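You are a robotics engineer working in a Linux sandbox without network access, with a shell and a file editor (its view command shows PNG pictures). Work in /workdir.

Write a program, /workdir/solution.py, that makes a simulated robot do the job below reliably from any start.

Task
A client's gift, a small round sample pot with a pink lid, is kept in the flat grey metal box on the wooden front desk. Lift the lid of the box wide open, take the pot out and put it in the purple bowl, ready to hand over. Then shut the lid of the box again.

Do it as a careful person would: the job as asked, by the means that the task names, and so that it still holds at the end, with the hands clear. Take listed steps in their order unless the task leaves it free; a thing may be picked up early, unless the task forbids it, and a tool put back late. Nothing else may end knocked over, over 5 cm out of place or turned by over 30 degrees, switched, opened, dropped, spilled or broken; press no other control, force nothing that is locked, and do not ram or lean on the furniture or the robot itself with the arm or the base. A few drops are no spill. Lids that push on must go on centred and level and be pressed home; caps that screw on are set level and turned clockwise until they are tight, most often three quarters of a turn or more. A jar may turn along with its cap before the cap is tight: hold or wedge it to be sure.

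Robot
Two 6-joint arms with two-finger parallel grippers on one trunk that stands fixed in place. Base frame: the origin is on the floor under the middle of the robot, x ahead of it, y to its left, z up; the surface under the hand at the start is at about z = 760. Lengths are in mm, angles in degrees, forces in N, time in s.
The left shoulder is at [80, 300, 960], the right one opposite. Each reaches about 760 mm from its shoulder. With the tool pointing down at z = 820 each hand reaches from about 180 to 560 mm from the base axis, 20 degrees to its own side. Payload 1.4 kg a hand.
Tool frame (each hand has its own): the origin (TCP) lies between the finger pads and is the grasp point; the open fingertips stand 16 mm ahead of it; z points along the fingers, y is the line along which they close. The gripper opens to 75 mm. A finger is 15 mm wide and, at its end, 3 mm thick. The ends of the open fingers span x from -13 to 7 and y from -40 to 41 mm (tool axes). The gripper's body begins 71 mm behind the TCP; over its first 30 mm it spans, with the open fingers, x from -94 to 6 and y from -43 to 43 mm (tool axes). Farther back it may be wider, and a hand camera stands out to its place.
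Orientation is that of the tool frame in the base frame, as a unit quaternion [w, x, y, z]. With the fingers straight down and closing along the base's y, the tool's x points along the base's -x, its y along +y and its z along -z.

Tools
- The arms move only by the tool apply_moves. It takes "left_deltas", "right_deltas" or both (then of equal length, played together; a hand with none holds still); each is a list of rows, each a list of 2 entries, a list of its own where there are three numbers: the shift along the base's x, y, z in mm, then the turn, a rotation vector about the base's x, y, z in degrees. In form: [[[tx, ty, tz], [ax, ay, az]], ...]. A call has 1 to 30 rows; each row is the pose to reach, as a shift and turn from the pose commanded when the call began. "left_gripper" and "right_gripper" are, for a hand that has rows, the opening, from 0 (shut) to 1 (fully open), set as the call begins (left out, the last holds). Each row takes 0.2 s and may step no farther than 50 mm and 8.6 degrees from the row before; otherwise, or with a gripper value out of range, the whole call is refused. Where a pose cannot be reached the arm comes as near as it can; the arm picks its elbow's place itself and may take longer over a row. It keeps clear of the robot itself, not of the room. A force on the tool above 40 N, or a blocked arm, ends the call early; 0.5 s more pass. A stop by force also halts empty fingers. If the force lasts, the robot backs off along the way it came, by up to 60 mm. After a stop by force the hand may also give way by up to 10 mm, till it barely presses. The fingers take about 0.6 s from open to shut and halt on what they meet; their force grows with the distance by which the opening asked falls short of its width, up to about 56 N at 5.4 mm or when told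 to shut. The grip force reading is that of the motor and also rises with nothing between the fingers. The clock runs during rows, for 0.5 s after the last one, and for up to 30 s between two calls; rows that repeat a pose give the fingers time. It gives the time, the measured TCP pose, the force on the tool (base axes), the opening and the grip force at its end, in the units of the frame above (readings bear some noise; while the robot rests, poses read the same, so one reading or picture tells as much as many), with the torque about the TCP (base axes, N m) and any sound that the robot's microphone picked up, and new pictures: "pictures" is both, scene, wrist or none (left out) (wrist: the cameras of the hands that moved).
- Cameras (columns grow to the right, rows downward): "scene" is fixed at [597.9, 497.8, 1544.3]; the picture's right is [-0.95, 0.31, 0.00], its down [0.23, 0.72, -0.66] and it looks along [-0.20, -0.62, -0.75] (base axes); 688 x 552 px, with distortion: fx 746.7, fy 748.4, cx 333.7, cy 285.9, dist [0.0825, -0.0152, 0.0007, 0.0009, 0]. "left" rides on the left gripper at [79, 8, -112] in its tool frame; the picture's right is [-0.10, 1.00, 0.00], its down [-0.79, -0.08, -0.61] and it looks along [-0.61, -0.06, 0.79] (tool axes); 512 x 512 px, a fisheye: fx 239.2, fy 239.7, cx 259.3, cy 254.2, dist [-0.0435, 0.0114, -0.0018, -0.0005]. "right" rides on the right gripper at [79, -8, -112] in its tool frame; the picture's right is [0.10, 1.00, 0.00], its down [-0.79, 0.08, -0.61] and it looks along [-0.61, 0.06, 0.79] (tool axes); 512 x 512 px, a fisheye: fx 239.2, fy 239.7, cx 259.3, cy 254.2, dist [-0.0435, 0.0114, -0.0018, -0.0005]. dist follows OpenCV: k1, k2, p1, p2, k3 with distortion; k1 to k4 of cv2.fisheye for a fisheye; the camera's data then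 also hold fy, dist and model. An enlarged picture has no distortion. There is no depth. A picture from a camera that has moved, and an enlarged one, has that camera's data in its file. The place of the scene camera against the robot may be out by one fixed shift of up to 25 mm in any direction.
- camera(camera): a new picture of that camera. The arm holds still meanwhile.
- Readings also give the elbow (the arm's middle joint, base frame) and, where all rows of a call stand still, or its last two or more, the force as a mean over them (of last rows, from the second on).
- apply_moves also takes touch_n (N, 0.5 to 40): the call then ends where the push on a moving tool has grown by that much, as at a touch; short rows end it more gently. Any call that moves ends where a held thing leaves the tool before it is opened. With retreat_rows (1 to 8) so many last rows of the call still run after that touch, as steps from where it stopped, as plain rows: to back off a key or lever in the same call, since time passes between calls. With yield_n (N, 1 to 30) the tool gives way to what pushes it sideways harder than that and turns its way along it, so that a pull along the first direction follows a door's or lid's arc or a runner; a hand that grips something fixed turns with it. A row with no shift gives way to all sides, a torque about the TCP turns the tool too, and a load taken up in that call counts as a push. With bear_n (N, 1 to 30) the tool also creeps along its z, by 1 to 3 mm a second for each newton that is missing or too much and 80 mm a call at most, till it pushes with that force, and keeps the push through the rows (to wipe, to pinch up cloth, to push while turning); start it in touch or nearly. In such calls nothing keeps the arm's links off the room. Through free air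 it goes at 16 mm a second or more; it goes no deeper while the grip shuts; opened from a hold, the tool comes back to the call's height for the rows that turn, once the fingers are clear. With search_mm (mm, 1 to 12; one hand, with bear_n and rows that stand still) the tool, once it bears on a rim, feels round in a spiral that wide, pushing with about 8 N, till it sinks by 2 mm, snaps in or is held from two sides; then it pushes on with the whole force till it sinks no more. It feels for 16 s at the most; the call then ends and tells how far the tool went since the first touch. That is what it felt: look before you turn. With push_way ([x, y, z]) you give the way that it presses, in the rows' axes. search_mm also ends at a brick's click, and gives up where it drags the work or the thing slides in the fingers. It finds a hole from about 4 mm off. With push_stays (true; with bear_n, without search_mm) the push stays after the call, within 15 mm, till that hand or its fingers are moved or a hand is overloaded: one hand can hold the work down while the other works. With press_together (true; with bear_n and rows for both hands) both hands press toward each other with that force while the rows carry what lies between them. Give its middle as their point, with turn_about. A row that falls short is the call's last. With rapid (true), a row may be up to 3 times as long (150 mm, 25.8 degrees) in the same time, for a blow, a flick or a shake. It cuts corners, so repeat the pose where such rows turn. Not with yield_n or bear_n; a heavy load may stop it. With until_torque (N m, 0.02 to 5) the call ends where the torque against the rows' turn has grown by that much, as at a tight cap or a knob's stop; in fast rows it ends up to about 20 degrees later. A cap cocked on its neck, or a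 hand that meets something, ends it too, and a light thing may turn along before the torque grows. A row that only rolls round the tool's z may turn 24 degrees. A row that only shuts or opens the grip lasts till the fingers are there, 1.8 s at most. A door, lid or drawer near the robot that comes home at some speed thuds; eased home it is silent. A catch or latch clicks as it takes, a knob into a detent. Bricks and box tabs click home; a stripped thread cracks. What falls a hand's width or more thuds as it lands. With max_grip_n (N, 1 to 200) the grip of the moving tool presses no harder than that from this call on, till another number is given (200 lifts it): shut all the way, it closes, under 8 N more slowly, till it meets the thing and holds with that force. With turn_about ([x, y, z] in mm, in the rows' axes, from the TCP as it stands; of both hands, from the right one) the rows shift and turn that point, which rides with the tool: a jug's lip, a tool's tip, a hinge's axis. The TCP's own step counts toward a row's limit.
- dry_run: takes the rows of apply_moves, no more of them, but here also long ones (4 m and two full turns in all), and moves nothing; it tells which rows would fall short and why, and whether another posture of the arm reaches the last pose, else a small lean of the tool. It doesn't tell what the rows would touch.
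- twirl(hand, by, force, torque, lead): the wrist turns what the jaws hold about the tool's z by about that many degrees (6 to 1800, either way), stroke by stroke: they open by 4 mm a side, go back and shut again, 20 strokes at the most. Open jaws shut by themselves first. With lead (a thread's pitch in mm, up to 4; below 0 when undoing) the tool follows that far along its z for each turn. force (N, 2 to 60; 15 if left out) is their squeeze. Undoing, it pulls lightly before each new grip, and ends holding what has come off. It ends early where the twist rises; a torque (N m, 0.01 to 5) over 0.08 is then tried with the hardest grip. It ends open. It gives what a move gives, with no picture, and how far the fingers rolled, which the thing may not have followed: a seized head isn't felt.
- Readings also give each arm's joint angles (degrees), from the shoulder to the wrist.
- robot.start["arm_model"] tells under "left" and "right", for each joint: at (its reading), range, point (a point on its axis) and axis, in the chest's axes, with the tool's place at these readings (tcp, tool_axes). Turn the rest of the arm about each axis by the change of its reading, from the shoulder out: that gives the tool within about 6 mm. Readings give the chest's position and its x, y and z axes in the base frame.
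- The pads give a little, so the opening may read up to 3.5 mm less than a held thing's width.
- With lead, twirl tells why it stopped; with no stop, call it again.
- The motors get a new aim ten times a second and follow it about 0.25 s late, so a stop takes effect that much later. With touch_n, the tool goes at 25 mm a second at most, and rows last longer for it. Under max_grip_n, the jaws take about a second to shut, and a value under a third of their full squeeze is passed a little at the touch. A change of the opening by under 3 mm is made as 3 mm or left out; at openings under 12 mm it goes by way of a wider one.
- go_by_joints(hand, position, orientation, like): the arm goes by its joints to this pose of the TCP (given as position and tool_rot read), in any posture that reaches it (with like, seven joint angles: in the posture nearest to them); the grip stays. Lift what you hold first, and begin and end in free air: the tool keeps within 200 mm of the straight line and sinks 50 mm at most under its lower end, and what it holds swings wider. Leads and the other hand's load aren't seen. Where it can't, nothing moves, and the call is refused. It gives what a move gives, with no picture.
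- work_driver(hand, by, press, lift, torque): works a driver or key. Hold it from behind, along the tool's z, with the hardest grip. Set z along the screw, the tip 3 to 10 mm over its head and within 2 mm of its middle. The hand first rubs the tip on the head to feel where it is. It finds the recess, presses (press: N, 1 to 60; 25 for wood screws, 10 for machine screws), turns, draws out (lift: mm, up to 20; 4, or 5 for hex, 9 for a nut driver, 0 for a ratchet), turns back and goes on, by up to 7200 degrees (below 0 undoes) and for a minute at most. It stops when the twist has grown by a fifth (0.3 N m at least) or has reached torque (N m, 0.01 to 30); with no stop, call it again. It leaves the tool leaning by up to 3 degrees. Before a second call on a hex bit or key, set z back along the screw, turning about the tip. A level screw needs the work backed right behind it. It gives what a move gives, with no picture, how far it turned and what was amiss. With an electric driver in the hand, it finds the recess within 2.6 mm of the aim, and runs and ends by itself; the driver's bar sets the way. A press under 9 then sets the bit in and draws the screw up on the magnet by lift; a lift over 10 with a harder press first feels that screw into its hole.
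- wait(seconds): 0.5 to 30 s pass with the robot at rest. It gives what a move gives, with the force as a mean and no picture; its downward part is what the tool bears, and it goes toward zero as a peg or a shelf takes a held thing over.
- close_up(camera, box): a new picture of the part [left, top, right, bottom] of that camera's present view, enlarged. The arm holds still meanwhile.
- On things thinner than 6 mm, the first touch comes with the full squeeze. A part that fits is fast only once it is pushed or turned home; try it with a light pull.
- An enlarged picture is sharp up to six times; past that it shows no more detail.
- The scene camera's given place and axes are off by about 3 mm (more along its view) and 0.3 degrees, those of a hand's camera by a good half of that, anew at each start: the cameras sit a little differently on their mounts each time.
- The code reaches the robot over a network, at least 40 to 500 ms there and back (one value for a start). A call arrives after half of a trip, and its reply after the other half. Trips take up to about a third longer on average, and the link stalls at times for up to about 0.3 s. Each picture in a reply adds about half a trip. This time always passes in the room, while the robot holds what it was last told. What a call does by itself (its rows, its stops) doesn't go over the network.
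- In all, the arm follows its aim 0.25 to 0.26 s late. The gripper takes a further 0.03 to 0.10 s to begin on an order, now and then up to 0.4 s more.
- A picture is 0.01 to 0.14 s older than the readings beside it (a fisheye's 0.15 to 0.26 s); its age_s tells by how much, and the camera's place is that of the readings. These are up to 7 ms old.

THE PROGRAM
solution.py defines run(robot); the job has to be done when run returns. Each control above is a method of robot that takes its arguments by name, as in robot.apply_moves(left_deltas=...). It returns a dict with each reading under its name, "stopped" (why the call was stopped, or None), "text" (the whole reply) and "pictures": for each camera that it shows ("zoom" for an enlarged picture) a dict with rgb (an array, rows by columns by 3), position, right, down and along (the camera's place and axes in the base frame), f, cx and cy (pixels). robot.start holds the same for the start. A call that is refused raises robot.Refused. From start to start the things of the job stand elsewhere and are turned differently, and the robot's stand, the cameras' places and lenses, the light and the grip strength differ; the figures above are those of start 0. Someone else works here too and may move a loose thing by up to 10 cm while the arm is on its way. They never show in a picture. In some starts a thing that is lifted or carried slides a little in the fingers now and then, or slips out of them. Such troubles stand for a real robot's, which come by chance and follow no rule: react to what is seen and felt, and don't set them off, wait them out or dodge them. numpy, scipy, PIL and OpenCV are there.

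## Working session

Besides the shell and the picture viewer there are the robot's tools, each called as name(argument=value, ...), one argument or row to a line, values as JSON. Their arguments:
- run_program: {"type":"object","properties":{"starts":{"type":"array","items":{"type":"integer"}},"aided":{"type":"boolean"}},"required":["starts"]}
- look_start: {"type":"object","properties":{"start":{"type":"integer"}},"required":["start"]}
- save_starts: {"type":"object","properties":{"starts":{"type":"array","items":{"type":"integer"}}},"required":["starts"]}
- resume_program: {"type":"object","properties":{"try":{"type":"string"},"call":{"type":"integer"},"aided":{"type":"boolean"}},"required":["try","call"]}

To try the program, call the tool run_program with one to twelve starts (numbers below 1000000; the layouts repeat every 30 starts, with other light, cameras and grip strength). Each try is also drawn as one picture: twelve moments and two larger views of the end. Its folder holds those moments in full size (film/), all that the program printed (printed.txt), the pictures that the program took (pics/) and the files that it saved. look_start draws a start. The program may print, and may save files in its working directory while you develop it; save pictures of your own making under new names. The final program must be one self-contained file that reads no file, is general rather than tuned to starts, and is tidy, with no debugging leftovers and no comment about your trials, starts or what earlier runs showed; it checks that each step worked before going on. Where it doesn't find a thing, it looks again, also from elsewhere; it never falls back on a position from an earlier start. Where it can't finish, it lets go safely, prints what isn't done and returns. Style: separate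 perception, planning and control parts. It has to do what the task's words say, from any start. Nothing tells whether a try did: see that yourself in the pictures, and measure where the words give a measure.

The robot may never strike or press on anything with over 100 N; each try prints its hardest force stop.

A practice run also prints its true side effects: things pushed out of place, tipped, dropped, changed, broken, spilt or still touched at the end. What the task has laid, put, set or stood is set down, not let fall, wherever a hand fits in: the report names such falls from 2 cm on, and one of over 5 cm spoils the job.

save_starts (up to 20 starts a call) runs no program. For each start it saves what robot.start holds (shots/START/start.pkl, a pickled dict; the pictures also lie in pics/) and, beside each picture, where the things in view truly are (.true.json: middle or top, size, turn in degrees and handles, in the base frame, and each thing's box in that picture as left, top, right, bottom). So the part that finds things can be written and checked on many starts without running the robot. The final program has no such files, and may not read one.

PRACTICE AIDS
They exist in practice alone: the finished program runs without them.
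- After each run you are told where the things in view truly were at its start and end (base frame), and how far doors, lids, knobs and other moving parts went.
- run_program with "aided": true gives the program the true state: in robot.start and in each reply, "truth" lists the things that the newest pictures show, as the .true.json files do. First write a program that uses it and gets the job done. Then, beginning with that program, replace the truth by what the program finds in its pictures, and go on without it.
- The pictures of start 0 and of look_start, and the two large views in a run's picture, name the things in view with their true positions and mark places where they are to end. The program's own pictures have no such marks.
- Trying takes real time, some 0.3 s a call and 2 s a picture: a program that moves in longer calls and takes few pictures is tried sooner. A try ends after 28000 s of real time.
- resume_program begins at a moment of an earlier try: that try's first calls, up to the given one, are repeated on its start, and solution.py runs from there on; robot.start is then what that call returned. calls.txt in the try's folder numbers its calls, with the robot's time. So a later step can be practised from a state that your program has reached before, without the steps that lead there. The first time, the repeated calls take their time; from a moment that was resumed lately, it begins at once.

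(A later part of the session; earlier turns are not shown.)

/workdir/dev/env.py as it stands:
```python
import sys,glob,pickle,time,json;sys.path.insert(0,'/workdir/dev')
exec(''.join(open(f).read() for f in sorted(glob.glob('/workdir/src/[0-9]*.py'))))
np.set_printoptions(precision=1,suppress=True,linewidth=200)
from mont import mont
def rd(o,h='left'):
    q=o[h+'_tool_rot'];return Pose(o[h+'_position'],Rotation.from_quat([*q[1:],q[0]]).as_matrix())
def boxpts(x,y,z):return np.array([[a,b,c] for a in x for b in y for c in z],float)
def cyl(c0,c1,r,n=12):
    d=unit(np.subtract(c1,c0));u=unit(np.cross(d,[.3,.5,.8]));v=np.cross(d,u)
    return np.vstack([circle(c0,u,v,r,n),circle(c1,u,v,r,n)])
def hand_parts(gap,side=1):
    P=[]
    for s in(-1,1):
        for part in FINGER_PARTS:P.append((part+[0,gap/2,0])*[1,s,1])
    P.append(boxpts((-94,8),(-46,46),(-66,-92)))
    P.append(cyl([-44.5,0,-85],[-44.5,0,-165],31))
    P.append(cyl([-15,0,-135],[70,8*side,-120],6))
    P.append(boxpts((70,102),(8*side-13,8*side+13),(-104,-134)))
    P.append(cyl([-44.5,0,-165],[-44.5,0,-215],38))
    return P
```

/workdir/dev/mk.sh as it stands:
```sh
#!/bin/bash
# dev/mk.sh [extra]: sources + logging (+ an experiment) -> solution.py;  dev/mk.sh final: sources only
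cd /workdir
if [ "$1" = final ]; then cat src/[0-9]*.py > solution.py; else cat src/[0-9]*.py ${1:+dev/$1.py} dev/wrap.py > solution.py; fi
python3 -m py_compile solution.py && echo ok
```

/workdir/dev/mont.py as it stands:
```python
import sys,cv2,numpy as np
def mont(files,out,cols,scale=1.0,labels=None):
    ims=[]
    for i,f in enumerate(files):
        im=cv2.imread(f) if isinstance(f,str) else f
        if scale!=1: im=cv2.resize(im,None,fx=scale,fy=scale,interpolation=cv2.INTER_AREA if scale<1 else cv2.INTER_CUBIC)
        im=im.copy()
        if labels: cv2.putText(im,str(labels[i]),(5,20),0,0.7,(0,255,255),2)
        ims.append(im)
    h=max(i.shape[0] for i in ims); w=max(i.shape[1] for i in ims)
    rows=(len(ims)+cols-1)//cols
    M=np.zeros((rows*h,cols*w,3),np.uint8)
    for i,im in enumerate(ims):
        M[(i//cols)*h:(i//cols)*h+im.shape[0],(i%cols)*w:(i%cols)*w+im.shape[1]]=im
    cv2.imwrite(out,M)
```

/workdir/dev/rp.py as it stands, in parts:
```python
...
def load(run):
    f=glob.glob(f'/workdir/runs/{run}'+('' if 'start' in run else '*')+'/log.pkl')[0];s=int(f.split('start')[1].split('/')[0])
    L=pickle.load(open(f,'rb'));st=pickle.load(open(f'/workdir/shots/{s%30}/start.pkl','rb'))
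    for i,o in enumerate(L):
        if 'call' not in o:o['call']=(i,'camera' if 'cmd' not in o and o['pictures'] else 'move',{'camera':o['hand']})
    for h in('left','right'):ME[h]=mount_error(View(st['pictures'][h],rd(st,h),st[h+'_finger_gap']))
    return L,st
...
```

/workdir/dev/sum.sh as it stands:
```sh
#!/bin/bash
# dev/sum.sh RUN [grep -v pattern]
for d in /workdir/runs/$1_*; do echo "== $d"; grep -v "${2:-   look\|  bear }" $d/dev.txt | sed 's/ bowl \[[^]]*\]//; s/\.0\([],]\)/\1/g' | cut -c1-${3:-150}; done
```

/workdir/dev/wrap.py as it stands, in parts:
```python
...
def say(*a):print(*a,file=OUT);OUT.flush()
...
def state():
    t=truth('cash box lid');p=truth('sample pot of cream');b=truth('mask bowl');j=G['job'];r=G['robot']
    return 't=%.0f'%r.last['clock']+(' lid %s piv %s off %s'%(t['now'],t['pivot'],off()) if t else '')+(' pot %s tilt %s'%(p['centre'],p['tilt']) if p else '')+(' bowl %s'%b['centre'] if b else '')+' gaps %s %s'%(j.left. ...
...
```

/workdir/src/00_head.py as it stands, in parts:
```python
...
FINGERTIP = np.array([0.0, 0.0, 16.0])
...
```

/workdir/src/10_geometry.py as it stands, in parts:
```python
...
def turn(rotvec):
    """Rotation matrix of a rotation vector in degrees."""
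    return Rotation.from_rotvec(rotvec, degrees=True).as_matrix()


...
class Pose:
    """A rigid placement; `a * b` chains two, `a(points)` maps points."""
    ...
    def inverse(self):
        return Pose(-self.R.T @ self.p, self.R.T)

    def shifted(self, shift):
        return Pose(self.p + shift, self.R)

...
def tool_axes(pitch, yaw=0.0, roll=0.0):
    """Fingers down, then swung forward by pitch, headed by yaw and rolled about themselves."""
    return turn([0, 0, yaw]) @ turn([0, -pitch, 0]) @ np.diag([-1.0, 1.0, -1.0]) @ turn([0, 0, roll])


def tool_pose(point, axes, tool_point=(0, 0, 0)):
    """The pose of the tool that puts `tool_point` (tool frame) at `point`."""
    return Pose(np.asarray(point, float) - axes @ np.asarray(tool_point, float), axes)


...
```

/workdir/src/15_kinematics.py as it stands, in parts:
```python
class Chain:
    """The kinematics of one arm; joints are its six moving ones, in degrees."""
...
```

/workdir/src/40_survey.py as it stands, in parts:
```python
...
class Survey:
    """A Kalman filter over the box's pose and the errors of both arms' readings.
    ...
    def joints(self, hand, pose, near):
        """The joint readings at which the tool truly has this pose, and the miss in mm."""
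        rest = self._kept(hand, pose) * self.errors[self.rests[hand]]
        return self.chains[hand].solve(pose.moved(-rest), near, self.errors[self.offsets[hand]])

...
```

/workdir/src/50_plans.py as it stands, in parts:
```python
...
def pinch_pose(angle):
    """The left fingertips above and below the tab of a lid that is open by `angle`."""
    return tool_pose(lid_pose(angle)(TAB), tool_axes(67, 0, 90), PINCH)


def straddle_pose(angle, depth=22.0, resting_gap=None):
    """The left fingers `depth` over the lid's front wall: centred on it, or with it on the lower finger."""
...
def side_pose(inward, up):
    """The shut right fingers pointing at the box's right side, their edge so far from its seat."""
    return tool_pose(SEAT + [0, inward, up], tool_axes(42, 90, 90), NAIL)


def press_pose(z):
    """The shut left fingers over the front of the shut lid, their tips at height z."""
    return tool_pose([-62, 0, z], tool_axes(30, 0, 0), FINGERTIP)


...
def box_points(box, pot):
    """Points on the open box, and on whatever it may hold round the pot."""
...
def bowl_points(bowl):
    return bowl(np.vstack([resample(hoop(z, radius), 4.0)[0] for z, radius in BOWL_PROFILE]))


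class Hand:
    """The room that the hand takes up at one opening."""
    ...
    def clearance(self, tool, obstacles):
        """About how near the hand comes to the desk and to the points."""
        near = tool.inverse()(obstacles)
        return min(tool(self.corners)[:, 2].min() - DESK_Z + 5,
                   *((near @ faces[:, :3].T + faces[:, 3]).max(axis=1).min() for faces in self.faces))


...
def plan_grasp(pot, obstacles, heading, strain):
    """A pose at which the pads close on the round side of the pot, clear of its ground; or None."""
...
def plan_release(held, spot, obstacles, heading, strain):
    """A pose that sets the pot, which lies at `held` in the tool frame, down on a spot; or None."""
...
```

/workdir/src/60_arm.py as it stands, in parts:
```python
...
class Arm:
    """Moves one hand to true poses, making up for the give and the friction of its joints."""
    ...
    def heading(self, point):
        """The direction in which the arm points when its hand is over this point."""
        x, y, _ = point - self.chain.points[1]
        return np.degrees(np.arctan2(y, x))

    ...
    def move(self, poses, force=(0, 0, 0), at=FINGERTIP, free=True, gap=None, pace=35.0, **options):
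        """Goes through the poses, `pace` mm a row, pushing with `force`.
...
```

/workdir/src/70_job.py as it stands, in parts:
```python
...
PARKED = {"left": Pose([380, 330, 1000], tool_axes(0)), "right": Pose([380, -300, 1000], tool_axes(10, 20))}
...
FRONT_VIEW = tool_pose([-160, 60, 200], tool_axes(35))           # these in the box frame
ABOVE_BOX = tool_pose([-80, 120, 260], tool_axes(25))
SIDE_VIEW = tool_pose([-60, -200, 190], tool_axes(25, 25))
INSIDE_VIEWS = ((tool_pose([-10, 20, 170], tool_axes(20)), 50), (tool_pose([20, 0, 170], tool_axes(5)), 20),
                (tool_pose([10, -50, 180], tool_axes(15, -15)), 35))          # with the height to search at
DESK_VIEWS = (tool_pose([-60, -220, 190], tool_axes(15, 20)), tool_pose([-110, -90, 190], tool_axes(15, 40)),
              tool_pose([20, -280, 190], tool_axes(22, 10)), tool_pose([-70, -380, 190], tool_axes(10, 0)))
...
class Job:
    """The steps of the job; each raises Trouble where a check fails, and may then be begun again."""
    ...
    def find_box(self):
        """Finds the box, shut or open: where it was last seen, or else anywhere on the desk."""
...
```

```bash
cd /workdir && cat dev/e19.py; cat runs/032_start30/dev.txt | head -80
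```

```text
# ---- practice only: let the pot go once during the carry, to exercise the recovery ----
_place0=Job.place
DROPPED=[]
def place(self):
    if not DROPPED:
        DROPPED.append(1);arm=self.right
        bx=[x['centre'][0] for x in G['robot'].start['truth'] if x['name']=='mask bowl'][0]
        mode={462:'desk',542:'box',434:'desk2',532:'bowl',451:'edge',447:'box2',406:'desk',471:'bowl'}.get(int(bx),'desk')
        if mode!='box':self.carry(over(arm.pose,CARRY_Z),pace=15)
        spot=self.bowl([0,0,BOWL_FLOOR+1])
        rel=over(plan_release(self.held,spot,bowl_points(self.bowl),arm.heading(spot),arm.strain),CARRY_Z)
        share={'desk':.72,'desk2':.62,'bowl':1,'edge':.5,'box':0,'box2':.2}[mode]
        if share:self.carry(arm.pose.moved(share*arm.pose.step_to(rel)),pace=25)
        if mode=='desk':self.carry(arm.pose.shifted([-55,0,0]),pace=25)
        arm.grip(45);arm.grip(0);say('DROP',mode,state())
    _place0(self)
Job.place=place
   7   look [-16.5   8.   -1.8  -0.5  -3.9  -0.4] maha 1.9 share 0.87
  10   look [ 0.4  0.4 -0.4 -0.1  0.  -0.1] maha 0.3 share 0.86
  10 find_box t=19 lid -0.0 piv [666.0, 121.0, 814.0] off [12.5  8.4  0.3] bowl [464.0, -100.0, 788.0] gaps 75.1 75.1
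  15   look [ 19.2  -1.7 -13.4   0.1  -4.8   5.1] maha 2.2 share 0.85
  20   look [-1.5  0.9 -1.5  0.  -0.2  0.5] maha 1.8 share 0.72
  25   look [ 2.7 -0.8 -0.4 -0.   0.2  0. ] maha 1.4 share 0.78
       bear 3 [-120.6   51.7] left [-154.3   60.5  188.3] 75.1
       bear 6 [-120.3   50. ] left [-154.3   60.5  188.3] 75.1
  32 brace_box t=47 lid -0.0 piv [666.0, 121.0, 814.0] off [ 7.9 -4.7  0.8] bowl [464.0, -100.0, 788.0] gaps 75.1 0.0
  36   look [-3.9  4.2 -0.5 -0.3  0.1 -0.6] maha 1.2 share 0.75
  40   look [ 0.2  0.  -1.6  0.  -0.3  0. ] maha 1.1 share 0.76
  47 pinch_tab t=66 lid -0.0 piv [666.0, 121.0, 814.0] off [ 9.  -6.2  0.5] bowl [464.0, -100.0, 788.0] gaps 9.2 0.0
       bear 6 [-119.7   49.6] left [-87.6 -10.3  59.1] 9.2
       bear 6 [-119.7   49.6] left [-88.9 -13.1  59.8] 9.2
       bear 6 [-119.7   49.7] left [-88.6 -13.3  60.6] 9.2
       bear 5 [-119.3   49.6] left [-87.6 -12.7  75.9] 8.2
  54 release_catch t=76 lid 5.8 piv [666.0, 121.0, 814.0] off [ 9.  -6.2  0.5] bowl [464.0, -100.0, 788.0] gaps 8.2 0.0
  70   look [ 1.9 -1.  -0.9  0.1  0.2  0.2] maha 0.9 share 0.74
  70 prop_lid t=93 lid 24.4 piv [666.0, 122.0, 814.0] off [ 7.8 -6.8  0.4] pot [556.0, 145.0, 803.0] tilt 15 bowl [464.0, -100.0, 788.0] gaps 74.5 0.0
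  77 swing t=104 lid 37.5 piv [666.0, 122.0, 814.0] off [ 7.8 -6.8  0.4] pot [557.0, 146.0, 803.0] tilt 15 bowl [464.0, -100.0, 788.0] gaps 25.5 0.0
   STOP 80 stopped in row 2 (left hand): the held thing left the tool; the comman
  86 swing t=118 lid 105.0 piv [666.0, 122.0, 814.0] off [ 7.8 -6.8  0.4] pot [557.0, 146.0, 803.0] tilt 15 bowl [464.0, -100.0, 788.0] gaps 11.9 0.0
  91   look [ 3.1 -4.3  2.1 -0.  -0.1  0.5] maha 1.1 share 0.79
  91 swing_open t=127 lid 105.0 piv [666.0, 122.0, 814.0] off [ 6.2 -6.   0.2] pot [556.0, 146.0, 802.0] tilt 15 bowl [464.0, -100.0, 788.0] gaps 74.8 0.0
  95   look [-0.1 -1.1  0.5  0.   0.  -0.2] maha 0.9 share 0.82
  95 find_box t=133 lid 105.0 piv [666.0, 122.0, 814.0] off [ 6.2 -5.6  0.2] pot [556.0, 146.0, 802.0] tilt 15 bowl [464.0, -100.0, 788.0] gaps 74.8 0.0
  98   look [ 5.8 -5.7 -7.3 -0.   0.5 -1.3] maha 3.6 share 0.83
  99   fit_pot [0.3 1.3 2.2] [-1.5  2.1  9.7] share 0.98 cpu 0.4
 100 pot_in_box t=145 lid 105.0 piv [666.0, 122.0, 814.0] off [ 5.4 -1.8 -0.1] pot [556.0, 146.0, 802.0] tilt 15 bowl [464.0, -100.0, 788.0] gaps 74.8 0.0
 103   look [-0.2 -0.5  1.7 -0.6  0.3  0.8] maha 1.0 share 0.82
 105   fit_bowl [2.5 1.8 0.4] [-0.1 -0.  10. ] share 0.44 cpu 0.8
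 108   look [ 1.3 -2.8  0.6 -0.8  0.1  0.3] maha 1.0 share 0.83
 111   follow_pot [ 1.1  0.1 -0.1] [-1.6  2.   9.7] share 0.79 cpu 0.5
 113   nudge [  1.   2.  16. -17.   0.  -8.] [  0.   2.   7. -18.  -0.  -8.] [ 2.3  1.8 -1.9]
 114   nudge [ 1.  0.  9.  1.  1. -0.] [-0. -0. 17. -5. -2. -2.] [ -3.8  -3.4 -10.9]
 117   follow_pot [ 2.1 -1.1 -0.6] [-1.6  2.   9.7] share 0.74 cpu 0.6
 118   nudge [-1.  1. -5.  2.  2.  2.] [ 0.  3. -6.  1.  4.  0.] [1.6 0.3 1.2]
 119   nudge [ 0. 14.  0.  0.  0.  0.] [-1.  9.  1. -2. -2. -0.] [ -1.   -1.1 -10.3]
 120   nudge [0. 8. 0. 0. 0. 0.] [ 0. 10. -0.  1.  1.  0.] [ -2.1  -1.9 -11.7]
 121   nudge [0. 3. 0. 0. 0. 0.] [-1.  6. -3.  3. -2. -1.] [-0.7 -1.3 -6. ]
 121   grip 0 elbow 45 axes z [ 6.4  3.9 -6.6] tip-pot [1.  0.8 5.5]
 123   nudge [ -0. -43.  -0.  -0.  -0.  -0.] [  0. -30.   9.  -4.  -2.  -1.] [ 2.9  4.4 29.2]
 123 pick t=191 lid 105.0 piv [666.0, 122.0, 814.0] off [ 4.9 -3.  -0.3] pot [558.0, 150.0, 829.0] tilt 15 bowl [464.0, -100.0, 788.0] gaps 74.8 29.6
 127   fit_bowl [-0.6 -2.5 -1. ] [ 0.  -0.1 10. ] share 0.51 cpu 0.8
 130   nudge [ 0. 24.  0.  0.  0.  0.] [ 0. 24.  2. -0.  0. -0.] [ -7.   -3.5 -19.7]
 131   nudge [0. 9. 0. 0. 0. 0.] [-0.  7.  2. -3.  1. -0.] [-1.9 -1.2 -6.1]
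 132   nudge [0. 4. 0. 0. 0. 0.] [ 0.  3. -0. -3. -0. -1.] [ 0.4  0.3 -1.9]
 133   nudge [0. 4. 0. 0. 0. 0.] [-0.  5. -1.  3. -1.  0.] [-2.  -0.9 -3.6]
 133   grip 43.0 elbow 99 axes z [ 3.6  1.9 -9.1] tip-pot [ 5.1 -0.   2.8]
 135   nudge [ -0. -45.  -0.  -0.  -0.  -0.] [ -1. -32.   3.  -3.  -1.  -1.] [ 8.3  2.9 23.4]
 136 set_down t=209 lid 105.0 piv [666.0, 122.0, 814.0] off [ 4.9 -3.  -0.3] pot [459.0, -103.0, 773.0] tilt 0 bowl [464.0, -100.0, 788.0] gaps 74.8 42.8
 136 place t=209 lid 105.0 piv [666.0, 122.0, 814.0] off [ 4.9 -3.  -0.3] pot [459.0, -103.0, 773.0] tilt 0 bowl [464.0, -100.0, 788.0] gaps 74.8 42.8
 139   fit_bowl [-0.4 -1.5 -0. ] [-0.  -0.1 10. ] share 0.34 cpu 0.8
 140   fit_pot [ 2.2  0.3 -3.9] [ 0.  0. 10.] share 0.97 cpu 0.4
 140 pot_is_in_bowl t=212 lid 105.0 piv [666.0, 122.0, 814.0] off [ 4.9 -3.  -0.3] pot [459.0, -103.0, 773.0] tilt 0 bowl [464.0, -100.0, 788.0] gaps 74.8 74.8
 144   look [-3.2  1.4  4.5 -0.  -0.4  1. ] maha 2.4 share 0.80
 144 find_box t=219 lid 105.0 piv [666.0, 122.0, 814.0] off [ 6.2 -4.3 -0.6] pot [459.0, -103.0, 773.0] tilt 0 bowl [464.0, -100.0, 788.0] gaps 74.8 74.8
 149   look [-5.1  4.9  1.3  0.4  0.3  0.5] maha 1.8 share 0.87
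 162 swing t=249 lid 57.8 piv [666.0, 122.0, 814.0] off [ 7.8 -6.6 -0.5] pot [459.0, -103.0, 773.0] tilt 0 bowl [464.0, -100.0, 788.0] gaps 16.7 74.8
 169 swing t=258 lid 10.9 piv [665.0, 123.0, 814.0] off [ 8.8 -7.6 -0.5] pot [459.0, -103.0, 773.0] tilt 0 bowl [464.0, -100.0, 788.0] gaps 39.8 74.8
 169 swing_shut t=258 lid 10.9 piv [665.0, 123.0, 814.0] off [ 8.8 -7.6 -0.5] pot [459.0, -103.0, 773.0] tilt 0 bowl [464.0, -100.0, 788.0] gaps 39.8 74.8
   HEARD 177 click
 180   look [ 1.3 -0.7 -0.8  0.1 -0.6 -0.2] maha 0.8 share 0.76
 180 lay_lid_down t=270 lid -0.0 piv [665.0, 123.0, 814.0] off [ 8.2 -7.  -0.4] pot [459.0, -103.0, 773.0] tilt 0 bowl [464.0, -100.0, 788.0] gaps 39.4 74.8
 187 press_lid t=283 lid -0.0 piv [665.0, 123.0, 814.0] off [ 8.2 -7.  -0.4] pot [459.0, -103.0, 773.0] tilt 0 bowl [464.0, -100.0, 788.0] gaps 0.0 74.8
 190   look [-3.5 -1.6  1.1 -0.5 -0.3  0.1] maha 1.1 share 0.86
 191 shut_lid t=289 lid -0.0 piv [665.0, 123.0, 814.0] off [ 9.2 -7.5 -0.4] pot [459.0, -103.0, 773.0] tilt 0 bowl [464.0, -100.0, 788.0] gaps 75.1 74.8
```

```bash
cd /workdir/dev && cat > reach2.py <<'EOF'
from env import *
import os
for s in range(20):
    f=glob.glob(f'/workdir/shots/{s}/pics/*scene*.true.json')[0]
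    T=json.load(open(f));T=T if isinstance(T,list) else T.get('things',T)
    d={t['name']:t for t in T}
    b=d.get('cash box') or [v for k,v in d.items() if 'box' in k][0]
    print(s,{k:b[k] for k in b if k in('centre','turn','yaw')},d.get('mask bowl',{}).get('centre'))
print(T)
EOF
python3 reach2.py 2>&1 | cut -c1-1500
```

```text
0 {'centre': [580.0, 121.0, 786.0], 'yaw': -90.0} [464.0, -100.0, 788.0]
1 {'centre': [530.0, 121.0, 786.0], 'yaw': -90.0} [447.0, -90.0, 788.0]
2 {'centre': [480.0, 121.0, 786.0], 'yaw': -90.0} [406.0, -194.0, 788.0]
3 {'centre': [530.0, 121.0, 786.0], 'yaw': -90.0} [471.0, -179.0, 788.0]
4 {'centre': [530.0, 121.0, 786.0], 'yaw': -90.0} [467.0, -97.0, 788.0]
5 {'centre': [530.0, 71.0, 786.0], 'yaw': -90.0} [422.0, -177.0, 788.0]
6 {'centre': [530.0, 121.0, 786.0], 'yaw': -90.0} [451.0, -134.0, 788.0]
7 {'centre': [580.0, 121.0, 786.0], 'yaw': -90.0} [495.0, -171.0, 788.0]
8 {'centre': [480.0, 171.0, 786.0], 'yaw': -90.0} [380.0, -139.0, 788.0]
9 {'centre': [480.0, 121.0, 786.0], 'yaw': -90.0} [490.0, -210.0, 788.0]
10 {'centre': [580.0, 71.0, 786.0], 'yaw': -90.0} [556.0, -183.0, 788.0]
11 {'centre': [580.0, 121.0, 786.0], 'yaw': -90.0} [542.0, -210.0, 788.0]
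12 {'centre': [530.0, 121.0, 786.0], 'yaw': -90.0} [462.0, -107.0, 788.0]
13 {'centre': [480.0, 171.0, 786.0], 'yaw': -90.0} [382.0, -56.0, 788.0]
14 {'centre': [530.0, 121.0, 786.0], 'yaw': -90.0} [542.0, -114.0, 788.0]
15 {'centre': [480.0, 121.0, 786.0], 'yaw': -90.0} [434.0, -158.0, 788.0]
16 {'centre': [480.0, 121.0, 786.0], 'yaw': -90.0} [482.0, -84.0, 788.0]
17 {'centre': [480.0, 71.0, 786.0], 'yaw': -90.0} [473.0, -229.0, 788.0]
18 {'centre': [530.0, 121.0, 786.0], 'yaw': -90.0} [532.0, -207.0, 788.0]
19 {'centre': [530.0, 171.0, 786.0], 'yaw': -90.0} [478.0, -142.0, 788.0]
[{'name': 'cash box lid', 'centre': [528.0, 171.0, 836.0], 'handles': [[443.0, 171.0, 820.0]], 'moves': 'turns', 'axis': [0.0, 1.0, 0.0], 'pivot': [616.0, 171.0, 814.0], 'now': -0.0, 'shut_open': [0.0, 105.0], 'box': [349, 278, 467, 388]}, {'name': 'mask bowl', 'centre': [478.0, -142.0, 788.0], 'size': [104.0, 101.0, 56.0], 'yaw': -119.0, 'tilt': 0, 'foot_top_z': [760.0, 816.0], 'box': [316, 439, 375, 502]}, {'name': 'gift card', 'centre': [420.0, -260.0, 760.0], 'size': [86.0, 54.0, 1.0], 'yaw': -100.0, 'tilt': 0, 'foot_top_z': [760.0, 761.0], 'box': [243, 533, 303, 573]}, {'name': 'body tape measure', 'centre': [416.0, 400.0, 768.0], 'size': [61.0, 54.0, 16.0], 'yaw': -180.0, 'tilt': 0, 'foot_top_z': [760.0, 776.0], 'box': [361, 264, 390, 283]}, {'name': 'tube of hand cream', 'centre': [520.0, 400.0, 825.0], 'size': [54.0, 38.0, 130.0], 'yaw': -100.0, 'tilt': 0, 'foot_top_z': [760.0, 890.0], 'box': [416, 223, 435, 284]}, {'name': 'cash box', 'centre': [530.0, 171.0, 786.0], 'size': [250.0, 168.0, 53.0], 'yaw': -90.0, 'tilt': 0, 'foot_top_z': [760.0, 813.0], 'box': [350, 309, 469, 408]}, {'name': 'card reader', 'centre': [534.0, 138.0, 804.0], 'size': [80.0, 170.0, 53.0], 'yaw': 180.0, 'tilt':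 2, 'foot_top_z': [775.0, 834.0], 'box': [378, 376, 428, 385]}, {'name': 'receipt printer feed button', 'centre': [649.0, -275.0, 891.0], 'handles': [[649.0, -275.0, 893.0]], 'moves': 'slides', 'axis': [0.0, 0.0, -1.0], 'now': -0.0, 'shut_open': [0.0, 2.0], 'box': [445, 524, 457, 536]},
```

```bash
cd /workdir/dev && cat > reach3.py <<'EOF'
from env import *
import types
st=pickle.load(open('/workdir/shots/0/start.pkl','rb'))
sv=Survey({h:Chain(st,h) for h in PARKED})
rb=types.SimpleNamespace(start=st)
L,R=Arm(rb,'left',sv),Arm(rb,'right',sv)
for bx,by in((580,121),(580,171),(590,181),(530,171),(480,171),(480,71),(470,61),(580,71)):
    box=Pose([bx,by,760])
    pot=Pose(box([-22,23,43]),turn(np.cross([0,0,1],[-1.6,2,9.7])/2.56*15))
    bowl=Pose([bx-60,by-260,760])
    R.joints=sv.joints('right',box*SIDE_VIEW,R.chain.home)[0]
    g=plan_grasp(pot,np.vstack([box_points(box,pot),bowl_points(bowl)]),R.heading(pot.p),R.strain)
    if g is None:print(bx,by,'NO GRASP');continue
    j,m=sv.joints('right',g,R.joints)
    held=g.inverse()*pot
    out=[]
    for b in([-118,-220],[-60,-260],[10,-230],[10,-330],[-100,-330]):
        bowl=Pose([bx+b[0],by+b[1],760]);spot=bowl([0,0,4.5])
        r=plan_release(held,spot,bowl_points(bowl),R.heading(spot),R.strain)
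        out.append(None if r is None else round(np.degrees(np.arccos((r.R@held.R)[2,2]))))
    print(bx,by,'z',g.R[:,2]*10,'joints',j,'clear %.1f'%Hand(48).clearance(g,box_points(box,pot)),'tilts',out)
    ps={'side':(R,side_pose(0,0)),'side2':(R,side_pose(23,9)),'side3':(R,side_pose(-40,95)),'pinch':(L,pinch_pose(0)),'pinch-':(L,pinch_pose(0).shifted([-35,0,72])),'str60':(L,straddle_pose(60)),'str105':(L,straddle_pose(105)),'str105-':(L,straddle_pose(105,-55)),'str4':(L,straddle_pose(4,-25,40)),'press':(L,press_pose(82)),'front':(L,FRONT_VIEW),'above':(L,ABOVE_BOX)}
    ps.update({'in%d'%i:(L,v[0]) for i,v in enumerate(INSIDE_VIEWS)});ps.update({'dk%d'%i:(R,v) for i,v in enumerate(DESK_VIEWS)})
    print('    ',{k:(round(sv.joints(a.hand,box*p,a.chain.home)[0][2]),round(sv.joints(a.hand,box*p,a.chain.home)[1])) for k,(a,p) in ps.items()})
EOF
python3 reach3.py 2>&1 | cut -c1-600
```

```text
580 121 z [ 6.4  3.9 -6.7] joints [ 45.3  68.7  45.4  18.6 100.3 -10.8] clear 9.1 tilts [24, 24, 24, 24, 24]
     {'side': (46, 0), 'side2': (40, 0), 'side3': (34, 0), 'pinch': (130, 0), 'pinch-': (136, 0), 'str60': (106, 0), 'str105': (34, 0), 'str105-': (64, 0), 'str4': (134, 0), 'press': (89, 0), 'front': (110, 0), 'above': (63, 0), 'in0': (14, 2), 'in1': (28, 59), 'in2': (17, 40), 'dk0': (14, 1), 'dk1': (24, 18), 'dk2': (3, 17), 'dk3': (48, 0)}
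580 171 z [ 6.   5.5 -5.8] joints [ 46.8  73.8  39.8  11.8  93.6 -15.4] clear 6.5 tilts [33, 33, 25, 33, 33]
     {'side': (32, 0), 'side2': (14, 1), 'side3': (14, 1), 'pinch': (138, 0), 'pinch-': (145, 0), 'str60': (113, 0), 'str105': (51, 0), 'str105-': (74, 0), 'str4': (143, 0), 'press': (95, 0), 'front': (114, 0), 'above': (65, 0), 'in0': (35, 0), 'in1': (28, 49), 'in2': (2, 34), 'dk0': (7, 15), 'dk1': (2, 37), 'dk2': (3, 26), 'dk3': (43, 0)}
590 181 z [ 6.2  6.1 -4.9] joints [ 46.3  74.   43.8   1.8  91.6 -15.9] clear 4.1 tilts [39, 39, 31, 39, 39]
     {'side': (9, 4), 'side2': (6, 11), 'side3': (3, 9), 'pinch': (137, 0), 'pinch-': (144, 0), 'str60': (112, 0), 'str105': (47, 0), 'str105-': (72, 0), 'str4': (142, 0), 'press': (93, 0), 'front': (112, 0), 'above': (61, 0), 'in0': (23, 0), 'in1': (2, 56), 'in2': (17, 34), 'dk0': (20, 24), 'dk1': (2, 42), 'dk2': (2, 31), 'dk3': (32, 0)}
530 171 z [ 6.4  3.9 -6.7] joints [ 52.4  71.2  40.2  22.5 105.5  -5.8] clear 9.1 tilts [24, 24, 24, 24, 24]
     {'side': (66, 0), 'side2': (61, 0), 'side3': (62, 0), 'pinch': (148, 0), 'pinch-': (153, 0), 'str60': (125, 0), 'str105': (75, 0), 'str105-': (90, 0), 'str4': (152, 0), 'press': (109, 0), 'front': (123, 0), 'above': (82, 0), 'in0': (66, 0), 'in1': (2, 22), 'in2': (8, 5), 'dk0': (43, 0), 'dk1': (22, 14), 'dk2': (28, 0), 'dk3': (69, 0)}
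480 171 z [ 5.9  3.2 -7.4] joints [ 56.5  67.8  43.4  29.8 108.6  -0.9] clear 11.6 tilts [18, 18, 18, 22, 14]
     {'side': (86, 0), 'side2': (82, 0), 'side3': (83, 0), 'pinch': (156, 0), 'pinch-': (159, 0), 'str60': (135, 0), 'str105': (91, 0), 'str105-': (103, 0), 'str4': (159, 0), 'press': (122, 0), 'front': (131, 0), 'above': (95, 0), 'in0': (84, 0), 'in1': (35, 0), 'in2': (56, 0), 'dk0': (66, 0), 'dk1': (33, 0), 'dk2': (62, 0), 'dk3': (87, 0)}
480 71 z [ 4.4  1.  -8.9] joints [ 49.9  63.8  45.2  49.2 105.6  -1.3] clear 12.3 tilts [4, 4, 4, 4, 4]
     {'side': (96, 0), 'side2': (94, 0), 'side3': (89, 0), 'pinch': (135, 0), 'pinch-': (137, 0), 'str60': (118, 0), 'str105': (72, 0), 'str105-': (85, 0), 'str4': (137, 0), 'press': (107, 0), 'front': (121, 0), 'above': (90, 0), 'in0': (70, 0), 'in1': (21, 15), 'in2': (21, 5), 'dk0': (84, 0), 'dk1': (75, 0), 'dk2': (75, 0), 'dk3': (90, 0)}
470 61 z [ 4.1  0.6 -9.1] joints [ 50.   63.3  45.5  52.4 105.6  -0.4] clear 12.4 tilts [1, 1, 1, 1, 1]
     {'side': (100, 0), 'side2': (98, 0), 'side3': (93, 0), 'pinch': (134, 0), 'pinch-': (135, 0), 'str60': (118, 0), 'str105': (73, 0), 'str105-': (85, 0), 'str4': (135, 0), 'press': (107, 0), 'front': (121, 0), 'above': (91, 0), 'in0': (71, 0), 'in1': (22, 13), 'in2': (11, 5), 'dk0': (88, 0), 'dk1': (80, 0), 'dk2': (79, 0), 'dk3': (93, 0)}
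580 71 z [ 5.7  2.9 -7.7] joints [ 42.1  66.9  44.3  30.1  99.9 -11.7] clear 11.7 tilts [15, 15, 11, 15, 15]
     {'side': (52, 0), 'side2': (49, 0), 'side3': (39, 0), 'pinch': (120, 0), 'pinch-': (126, 0), 'str60': (97, 0), 'str105': (4, 11), 'str105-': (49, 0), 'str4': (124, 0), 'press': (80, 0), 'front': (104, 0), 'above': (59, 0), 'in0': (2, 14), 'in1': (27, 71), 'in2': (17, 52), 'dk0': (41, 0), 'dk1': (25, 0), 'dk2': (3, 11), 'dk3': (50, 0)}
```

```bash
cd /workdir && cat > dev/e20.py <<'EOF'


# ---- practice only: push the box to the far corner of its range first ----
_open0=Job.open_lid
PUSHED=[]
def open_lid(self):
    if not PUSHED:
        PUSHED.append(1);self.find_box();arm=self.left;box=self.box
        at=lambda x,z:box*tool_pose([x,-8,z],tool_axes(50),FINGERTIP)
        arm.move([at(-120,110),at(-105,35)],gap=75);arm.move([at(-30,35)],pace=8,force=[6,0,0])
        arm.move([at(-80,35),at(-100,120),PARKED['left']]);self.angle=None;say('PUSHED',state())
    _open0(self)
Job.open_lid=open_lid
EOF
dev/mk.sh e20
```

```text
ok
```

run_program(
  starts=[19,49],
  aided=true,
)

```text
start 19: the program ran to its end; ended at 303 s after 197 calls; force stops 0; side effects: cash box was pushed out of place; card reader was pushed out of place; sugar scrub jar was pushed out of place; picture: runs/033_start19/film.png
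truly, at the start (base frame, mm): cash box lid middle [528.0, 171.0, 836.0], turned to -0.0 degrees (shut 0.0, open 105.0); mask bowl middle [478.0, -142.0, 788.0], turned -119.0 degrees; gift card middle [420.0, -260.0, 760.0], turned -100.0 degrees; body tape measure middle [416.0, 400.0, 768.0], turned -180.0 degrees; tube of hand cream middle [520.0, 400.0, 825.0], turned -100.0 degrees; cash box middle [530.0, 171.0, 786.0], turned -90.0 degrees; card reader middle [534.0, 138.0, 804.0], turned 180.0 degrees; receipt printer feed button middle [649.0, -275.0, 891.0], slid to -0.0 (shut 0.0, open 2.0); aroma diffuser power switch middle [625.0, -496.0, 786.0], turned to -7.0 degrees (shut -7.0, open 7.0); dust cloth middle [462.0, 598.0, 763.0], its own corners [[372.0, 710.0, 763.0], [349.0, 514.0, 764.0], [546.0, 490.0, 764.0], [569.0, 686.0, 764.0]], 100% lying open; receipt printer middle [720.0, -230.0, 824.0], turned -90.0 degrees; aroma diffuser lid middle [703.0, -470.0, 879.0], turned to -0.0 degrees (shut 0.0, open 100.0); aroma diffuser middle [696.0, -470.0, 815.0], turned -90.0 degrees; receipt printer paper lid middle [745.0, -230.0, 879.0], turned to -0.0 degrees (shut 0.0, open 95.0); front desk left top drawer middle [490.0, 540.0, 621.0], slid to 0.0 (shut 0.0, open 343.0); tissue box middle [770.0, 370.0, 796.0], turned -88.0 degrees
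truly, at the end (base frame, mm): cash box lid middle [590.0, 175.0, 836.0], turned to -0.0 degrees (shut 0.0, open 105.0); sample pot of cream middle [469.0, -146.0, 773.0], turned 158.0 degrees; mask bowl middle [478.0, -142.0, 788.0], turned -119.0 degrees; body tape measure middle [416.0, 400.0, 768.0], turned -180.0 degrees; gift card middle [420.0, -260.0, 760.0], turned -100.0 degrees; tube of hand cream middle [520.0, 400.0, 825.0], turned -100.0 degrees; receipt printer feed button middle [649.0, -275.0, 891.0], slid to -0.0 (shut 0.0, open 2.0); cash box middle [592.0, 175.0, 786.0], turned -94.0 degrees; card reader middle [593.0, 143.0, 799.0], turned 175.0 degrees; dust cloth middle [462.0, 598.0, 763.0], its own corners [[372.0, 710.0, 763.0], [349.0, 514.0, 764.0], [546.0, 490.0, 764.0], [569.0, 686.0, 764.0]], 100% lying open; aroma diffuser power switch middle [625.0, -496.0, 786.0], turned to -7.0 degrees (shut -7.0, open 7.0); aroma diffuser lid middle [703.0, -470.0, 879.0], turned to -0.0 degrees (shut 0.0, open 100.0); receipt printer paper lid middle [745.0, -230.0, 879.0], turned to -0.0 degrees (shut 0.0, open 95.0); receipt printer middle [720.0, -230.0, 824.0], turned -90.0 degrees; front desk right top drawer middle [490.0, -400.0, 621.0], slid to 0.0 (shut 0.0, open 343.0); aroma diffuser middle [696.0, -470.0, 815.0], turned -90.0 degrees
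truly, parts that move: cash box lid turns from 0 (shut) to 105 (open) degrees: -0 at the start, -0 to 105 on the way, -0 at the end; receipt printer feed button slides from 0 (shut) to 2 (open) mm: -0 at the start, -0 to -0 on the way, -0 at the end; aroma diffuser power switch turns from -7 (shut) to 7 (open) degrees: -7 at the start, -7 to -7 on the way, -7 at the end; aroma diffuser lid turns from 0 (shut) to 100 (open) degrees: -0 at the start, -0 to -0 on the way, -0 at the end; receipt printer paper lid turns from 0 (shut) to 95 (open) degrees: -0 at the start, -0 to -0 on the way, -0 at the end; front desk left top drawer slides from 0 (shut) to 343 (open) mm: 0 at the start, 0 to 0 on the way, 0 at the end; front desk right top drawer slides from 0 (shut) to 343 (open) mm: 0 at the start, 0 to 0 on the way, 0 at the end; front desk right second drawer slides from 0 (shut) to 343 (open) mm: 0 at the start, 0 to 0 on the way, 0 at the end

start 49: the program ran to its end; ended at 305 s after 202 calls; force stops 0; side effects: cash box was pushed out of place; card reader was pushed out of place; sugar scrub jar was pushed out of place; picture: runs/033_start49/film.png
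truly, at the start (base frame, mm): cash box lid middle [528.0, 171.0, 836.0], turned to -0.0 degrees (shut 0.0, open 105.0); mask bowl middle [478.0, -142.0, 788.0], turned -119.0 degrees; gift card middle [420.0, -260.0, 760.0], turned -100.0 degrees; body tape measure middle [416.0, 400.0, 768.0], turned -180.0 degrees; tube of hand cream middle [520.0, 400.0, 825.0], turned -100.0 degrees; cash box middle [530.0, 171.0, 786.0], turned -90.0 degrees; card reader middle [534.0, 138.0, 804.0], turned 180.0 degrees; receipt printer feed button middle [649.0, -275.0, 891.0], slid to -0.0 (shut 0.0, open 2.0); aroma diffuser power switch middle [625.0, -496.0, 786.0], turned to -7.0 degrees (shut -7.0, open 7.0); dust cloth middle [462.0, 598.0, 763.0], its own corners [[372.0, 710.0, 763.0], [349.0, 514.0, 764.0], [546.0, 490.0, 764.0], [569.0, 686.0, 764.0]], 100% lying open; receipt printer middle [720.0, -230.0, 824.0], turned -90.0 degrees; aroma diffuser lid middle [703.0, -470.0, 879.0], turned to -0.0 degrees (shut 0.0, open 100.0); aroma diffuser middle [696.0, -470.0, 815.0], turned -90.0 degrees; receipt printer paper lid middle [745.0, -230.0, 879.0], turned to -0.0 degrees (shut 0.0, open 95.0); front desk left top drawer middle [490.0, 540.0, 621.0], slid to 0.0 (shut 0.0, open 343.0); tissue box middle [770.0, 370.0, 796.0], turned -88.0 degrees
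truly, at the end (base frame, mm): cash box lid middle [587.0, 175.0, 836.0], turned to -0.0 degrees (shut 0.0, open 105.0); sample pot of cream middle [466.0, -143.0, 773.0], turned 150.0 degrees; mask bowl middle [478.0, -142.0, 788.0], turned -119.0 degrees; gift card middle [420.0, -260.0, 760.0], turned -100.0 degrees; body tape measure middle [416.0, 400.0, 768.0], turned -180.0 degrees; tube of hand cream middle [520.0, 400.0, 825.0], turned -100.0 degrees; receipt printer feed button middle [649.0, -275.0, 891.0], slid to -0.0 (shut 0.0, open 2.0); cash box middle [589.0, 175.0, 786.0], turned -94.0 degrees; dust cloth middle [462.0, 598.0, 763.0], its own corners [[372.0, 710.0, 763.0], [349.0, 514.0, 764.0], [546.0, 490.0, 764.0], [569.0, 686.0, 764.0]], 100% lying open; aroma diffuser power switch middle [625.0, -496.0, 786.0], turned to -7.0 degrees (shut -7.0, open 7.0); aroma diffuser lid middle [703.0, -470.0, 879.0], turned to -0.0 degrees (shut 0.0, open 100.0); receipt printer middle [720.0, -230.0, 824.0], turned -90.0 degrees; receipt printer paper lid middle [745.0, -230.0, 879.0], turned to -0.0 degrees (shut 0.0, open 95.0); front desk right top drawer middle [490.0, -400.0, 621.0], slid to 0.0 (shut 0.0, open 343.0); aroma diffuser middle [696.0, -470.0, 815.0], turned -90.0 degrees; jar of sugar scrub middle [748.0, 317.0, 1185.0], turned -74.0 degrees
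truly, parts that move: cash box lid turns from 0 (shut) to 105 (open) degrees: -0 at the start, -0 to 105 on the way, -0 at the end; receipt printer feed button slides from 0 (shut) to 2 (open) mm: -0 at the start, -0 to -0 on the way, -0 at the end; aroma diffuser power switch turns from -7 (shut) to 7 (open) degrees: -7 at the start, -7 to -7 on the way, -7 at the end; aroma diffuser lid turns from 0 (shut) to 100 (open) degrees: -0 at the start, -0 to -0 on the way, -0 at the end; receipt printer paper lid turns from 0 (shut) to 95 (open) degrees: -0 at the start, -0 to -0 on the way, -0 at the end; front desk left top drawer slides from 0 (shut) to 343 (open) mm: 0 at the start, 0 to 0 on the way, 0 at the end; front desk right top drawer slides from 0 (shut) to 343 (open) mm: 0 at the start, 0 to 0 on the way, 0 at the end; front desk right second drawer slides from 0 (shut) to 343 (open) mm: 0 at the start, 0 to 0 on the way, 0 at the end
```

```bash
cd /workdir && dev/sum.sh 033 '   look\|nudge\|fit_bowl' 125 | grep -v "find_box\|swing \|place\|shut_lid\|press_lid"; cat runs/033_start*/printed.txt | head
```

```text
== /workdir/runs/033_start19
PUSHED t=25 lid -0.0 piv [675, 166, 814] off [-53.1  18.9   0. ] gaps 74.9 74.9
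       bear 3 [-118.5   59.3] left [-159.2   61.3  191.4] 74.9
       bear 6 [-119.6   49.5] left [-159.2   61.3  191.4] 74.9
  38 brace_box t=66 lid -0.0 piv [675, 166, 814] off [ 1.  -2.4  0.4] gaps 74.9 0.0
  54 pinch_tab t=84 lid 0.0 piv [676, 167, 814] off [-0.5 -3.2  0.5] gaps 9.6 0.0
       bear 6 [-119.2   48.7] left [-87.3  -8.5  59.7] 9.6
       bear 6 [-119.2   48.8] left [-87.6 -11.5  60.9] 9.6
       bear 6 [-119.2   48.8] left [-87.5 -11.2  61.4] 9.6
       bear 8 [-119.1   48.2] left [-87.5 -11.1  62. ] 9.6
       bear 10 [-118.9   47. ] left [-87.4 -11.1  63.5] 9.6
       bear 5 [-118.7   48.9] left [-82.6 -10.4  97. ] 7.6
  65 release_catch t=99 lid 12.9 piv [677, 167, 814] off [-1.5 -3.2  0.5] gaps 7.6 0.0
  81 prop_lid t=116 lid 20.8 piv [677, 167, 814] off [-1.2 -3.6  0.5] pot [573, 196, 804] tilt 15 gaps 74.6 0.0
 104 swing_open t=151 lid 105.0 piv [678, 169, 814] off [-3.9 -4.7  0.3] pot [573, 198, 803] tilt 15 gaps 74.9 0.0
 112   fit_pot [3.1 2.9 2.4] [-4.   0.4  9.2] share 0.94 cpu 0.4
 113 pot_in_box t=166 lid 105.0 piv [678, 169, 814] off [-2.4 -6.5  0.3] pot [573, 198, 803] tilt 15 gaps 74.9 0.0
 124   follow_pot [1.2 0.3 0.9] [-0.9  2.5  9.6] share 0.81 cpu 0.5
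 129   follow_pot [ 1.9 -0.8 -0.3] [-0.9  2.5  9.6] share 0.88 cpu 0.5
 133   grip 0 elbow 35 axes z [ 7.1  4.6 -5.4] tip-pot [0.4 1.1 4.5]
 135 pick t=214 lid 105.0 piv [678, 169, 814] off [-2.4 -5.1  0.2] pot [574, 202, 827] tilt 14 gaps 74.9 29.7
 145   grip 43.0 elbow 104 axes z [ 3.8  1.5 -9.1] tip-pot [3.5 1.6 1.6]
 148 set_down t=233 lid 105.0 piv [678, 169, 814] off [-2.4 -5.1  0.2] pot [469, -146, 773] tilt 0 gaps 74.9 42.6
 152   fit_pot [ 0.8  2.1 -3.2] [ 0.1  0.  10. ] share 0.99 cpu 0.3
 152 pot_is_in_bowl t=235 lid 105.0 piv [678, 169, 814] off [-2.4 -5.1  0.2] pot [469, -146, 773] tilt 0 gaps 74.9 74.6
 178 swing_shut t=275 lid 10.0 piv [678, 169, 814] off [-1.4 -5.5  0.2] pot [469, -146, 773] tilt 0 gaps 40.6 74.6
   HEARD 183 click
 186 lay_lid_down t=284 lid -0.0 piv [678, 169, 814] off [-0.7 -5.2  0.2] pot [469, -146, 773] tilt 0 gaps 40.3 74.6
== /workdir/runs/033_start49
PUSHED t=25 lid -0.0 piv [674, 167, 814] off [-53.6  17.5  -0. ] gaps 74.9 74.9
       bear 3 [-121.2   57.7] left [-157.7   62.9  188.8] 74.9
       bear 6 [-121.3   51.3] left [-157.7   62.9  188.8] 74.9
  40 brace_box t=67 lid -0.0 piv [674, 167, 814] off [-0.6 -2.4  0.4] gaps 74.9 0.0
  57 pinch_tab t=87 lid -0.0 piv [675, 167, 814] off [-1.  -3.3  0.5] gaps 9.6 0.0
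       bear 6 [-120.9   50.2] left [-88.4  -9.7  59.1] 9.6
       bear 6 [-120.9   50.3] left [-88.8 -12.4  60.2] 9.6
       bear 6 [-120.8   50.3] left [-88.6 -12.3  61.2] 9.4
       bear 8 [-120.6   49.7] left [-88.5 -12.3  62.8] 9.4
       bear 5 [-120.8   50.3] left [-86.4 -12.1  84.4] 8.1
  66 release_catch t=99 lid 8.7 piv [675, 167, 814] off [-1.  -3.3  0.5] gaps 8.1 0.0
  80 prop_lid t=114 lid 23.7 piv [675, 168, 814] off [-1.  -4.4  0.4] pot [567, 196, 803] tilt 15 gaps 74.6 0.0
   STOP 90 stopped in row 2 (left hand): the held thing left the tool; the comman
   STOP 91 stopped in row 3 (left hand): the held thing left the tool; the comman
 101 swing_open t=146 lid 105.0 piv [676, 169, 814] off [-3.8 -4.   0.2] pot [568, 199, 802] tilt 16 gaps 74.9 0.0
 109   fit_pot [0.4 0.6 2.5] [-1.5  2.1  9.7] share 0.99 cpu 0.4
 110 pot_in_box t=161 lid 105.0 piv [676, 169, 814] off [-2.2 -5.5  0.2] pot [568, 199, 802] tilt 16 gaps 74.9 0.0
 121   follow_pot [ 1.  -0.3  1.1] [-1.1  2.4  9.6] share 0.78 cpu 0.5
 129   follow_pot [0.5 0.5 2.1] [-1.1  2.4  9.6] share 0.71 cpu 0.6
 135   grip 0 elbow 43 axes z [ 7.1  4.9 -5.1] tip-pot [0.4 2.8 7.6]
 137 pick t=214 lid 105.0 piv [676, 169, 814] off [-2.  -4.5  0.1] pot [570, 202, 827] tilt 16 gaps 74.9 29.9
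 149   grip 43.0 elbow 103 axes z [ 4.   0.4 -9.1] tip-pot [ 4.6 -0.2  3.1]
 152 set_down t=234 lid 105.0 piv [676, 169, 814] off [-2.  -4.5  0.1] pot [466, -143, 773] tilt 0 gaps 74.9 42.9
 156   fit_pot [ 0.2  0.9 -3.2] [ 0.1 -0.  10. ] share 0.99 cpu 0.3
 156 pot_is_in_bowl t=236 lid 105.0 piv [676, 169, 814] off [-2.  -4.5  0.1] pot [466, -143, 773] tilt 0 gaps 74.9 74.9
 182 swing_shut t=276 lid 10.8 piv [675, 169, 814] off [-0.  -5.   0.1] pot [466, -143, 773] tilt 0 gaps 39.8 74.9
   HEARD 188 click
 191 lay_lid_down t=286 lid -0.0 piv [675, 169, 814] off [ 0.2 -4.5  0.2] pot [466, -143, 773] tilt 0 gaps 39.5 74.9
```

```bash
cd /workdir && for d in runs/0{2[2-9],3}*; do if grep -q " shut_lid t=" $d/dev.txt 2>/dev/null; then echo "$(basename $d): $(grep 'HEARD\|lay_lid_down\|press_lid' $d/dev.txt | awk '{printf "%s %s %s | ", $1,$2,($1=="HEARD"?$3:"")}')"; fi; done | cut -c1-150
```

```text
024_start17: HEARD 181 click | 184 lay_lid_down  | 195 press_lid  | 
024_start7: HEARD 178 click | 181 lay_lid_down  | 192 press_lid  | 
025_start3: HEARD 181 click | 184 lay_lid_down  | 195 press_lid  | 
025_start4: HEARD 117 click | HEARD 118 click | HEARD 172 click | 174 lay_lid_down  | 183 press_lid  | 
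025_start5: HEARD 118 click | HEARD 121 click | HEARD 180 click | 183 lay_lid_down  | 193 press_lid  | 
025_start6: HEARD 175 click | 178 lay_lid_down  | 189 press_lid  | 
025_start8: HEARD 117 click | HEARD 173 click | 176 lay_lid_down  | 187 press_lid  | 
025_start9: HEARD 119 click | HEARD 121 click | HEARD 172 click | 175 lay_lid_down  | 186 press_lid  | 
028_start4: HEARD 190 click | 192 lay_lid_down  | 199 press_lid  | 
028_start5: HEARD 174 click | 177 lay_lid_down  | 184 press_lid  | 
028_start8: HEARD 297 click | 300 lay_lid_down  | 307 press_lid  | 
028_start9: HEARD 171 click | 174 lay_lid_down  | 181 press_lid  | 
029_start10: HEARD 198 click | 204 lay_lid_down  | 211 press_lid  | 
029_start11: HEARD 169 click | HEARD 259 click | 265 lay_lid_down  | 272 press_lid  | 
029_start13: HEARD 186 click | 189 lay_lid_down  | 195 press_lid  | 
029_start16: HEARD 171 click | 174 lay_lid_down  | 181 press_lid  | 
029_start19: HEARD 180 click | 183 lay_lid_down  | 189 press_lid  | 
029_start8: HEARD 176 click | 179 lay_lid_down  | 186 press_lid  | 
030_start11: HEARD 204 click | 209 lay_lid_down  | 216 press_lid  | 
030_start7: HEARD 185 click | 188 lay_lid_down  | 194 press_lid  | 
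031_start12: HEARD 235 click | 238 lay_lid_down  | 245 press_lid  | 
031_start14: HEARD 363 click | 369 lay_lid_down  | 376 press_lid  | 
031_start15: HEARD 235 click | 238 lay_lid_down  | 245 press_lid  | 
031_start18: HEARD 165 click | 168 lay_lid_down  | 175 press_lid  | 
032_start30: HEARD 177 click | 180 lay_lid_down  | 187 press_lid  | 
032_start31: HEARD 162 click | 165 lay_lid_down  | 172 press_lid  | 
032_start32: HEARD 176 click | 179 lay_lid_down  | 186 press_lid  | 
032_start33: HEARD 181 click | 184 lay_lid_down  | 191 press_lid  | 
032_start36: HEARD 171 click | 174 lay_lid_down  | 181 press_lid  | 
032_start37: HEARD 173 click | 176 lay_lid_down  | 183 press_lid  | 
032_start40: HEARD 181 click | 187 lay_lid_down  | 194 press_lid  | 
032_start47: HEARD 169 click | 172 lay_lid_down  | 179 press_lid  | 
033_start19: HEARD 183 click | 186 lay_lid_down  | 193 press_lid  | 
033_start49: HEARD 188 click | 191 lay_lid_down  | 198 press_lid  | 
```

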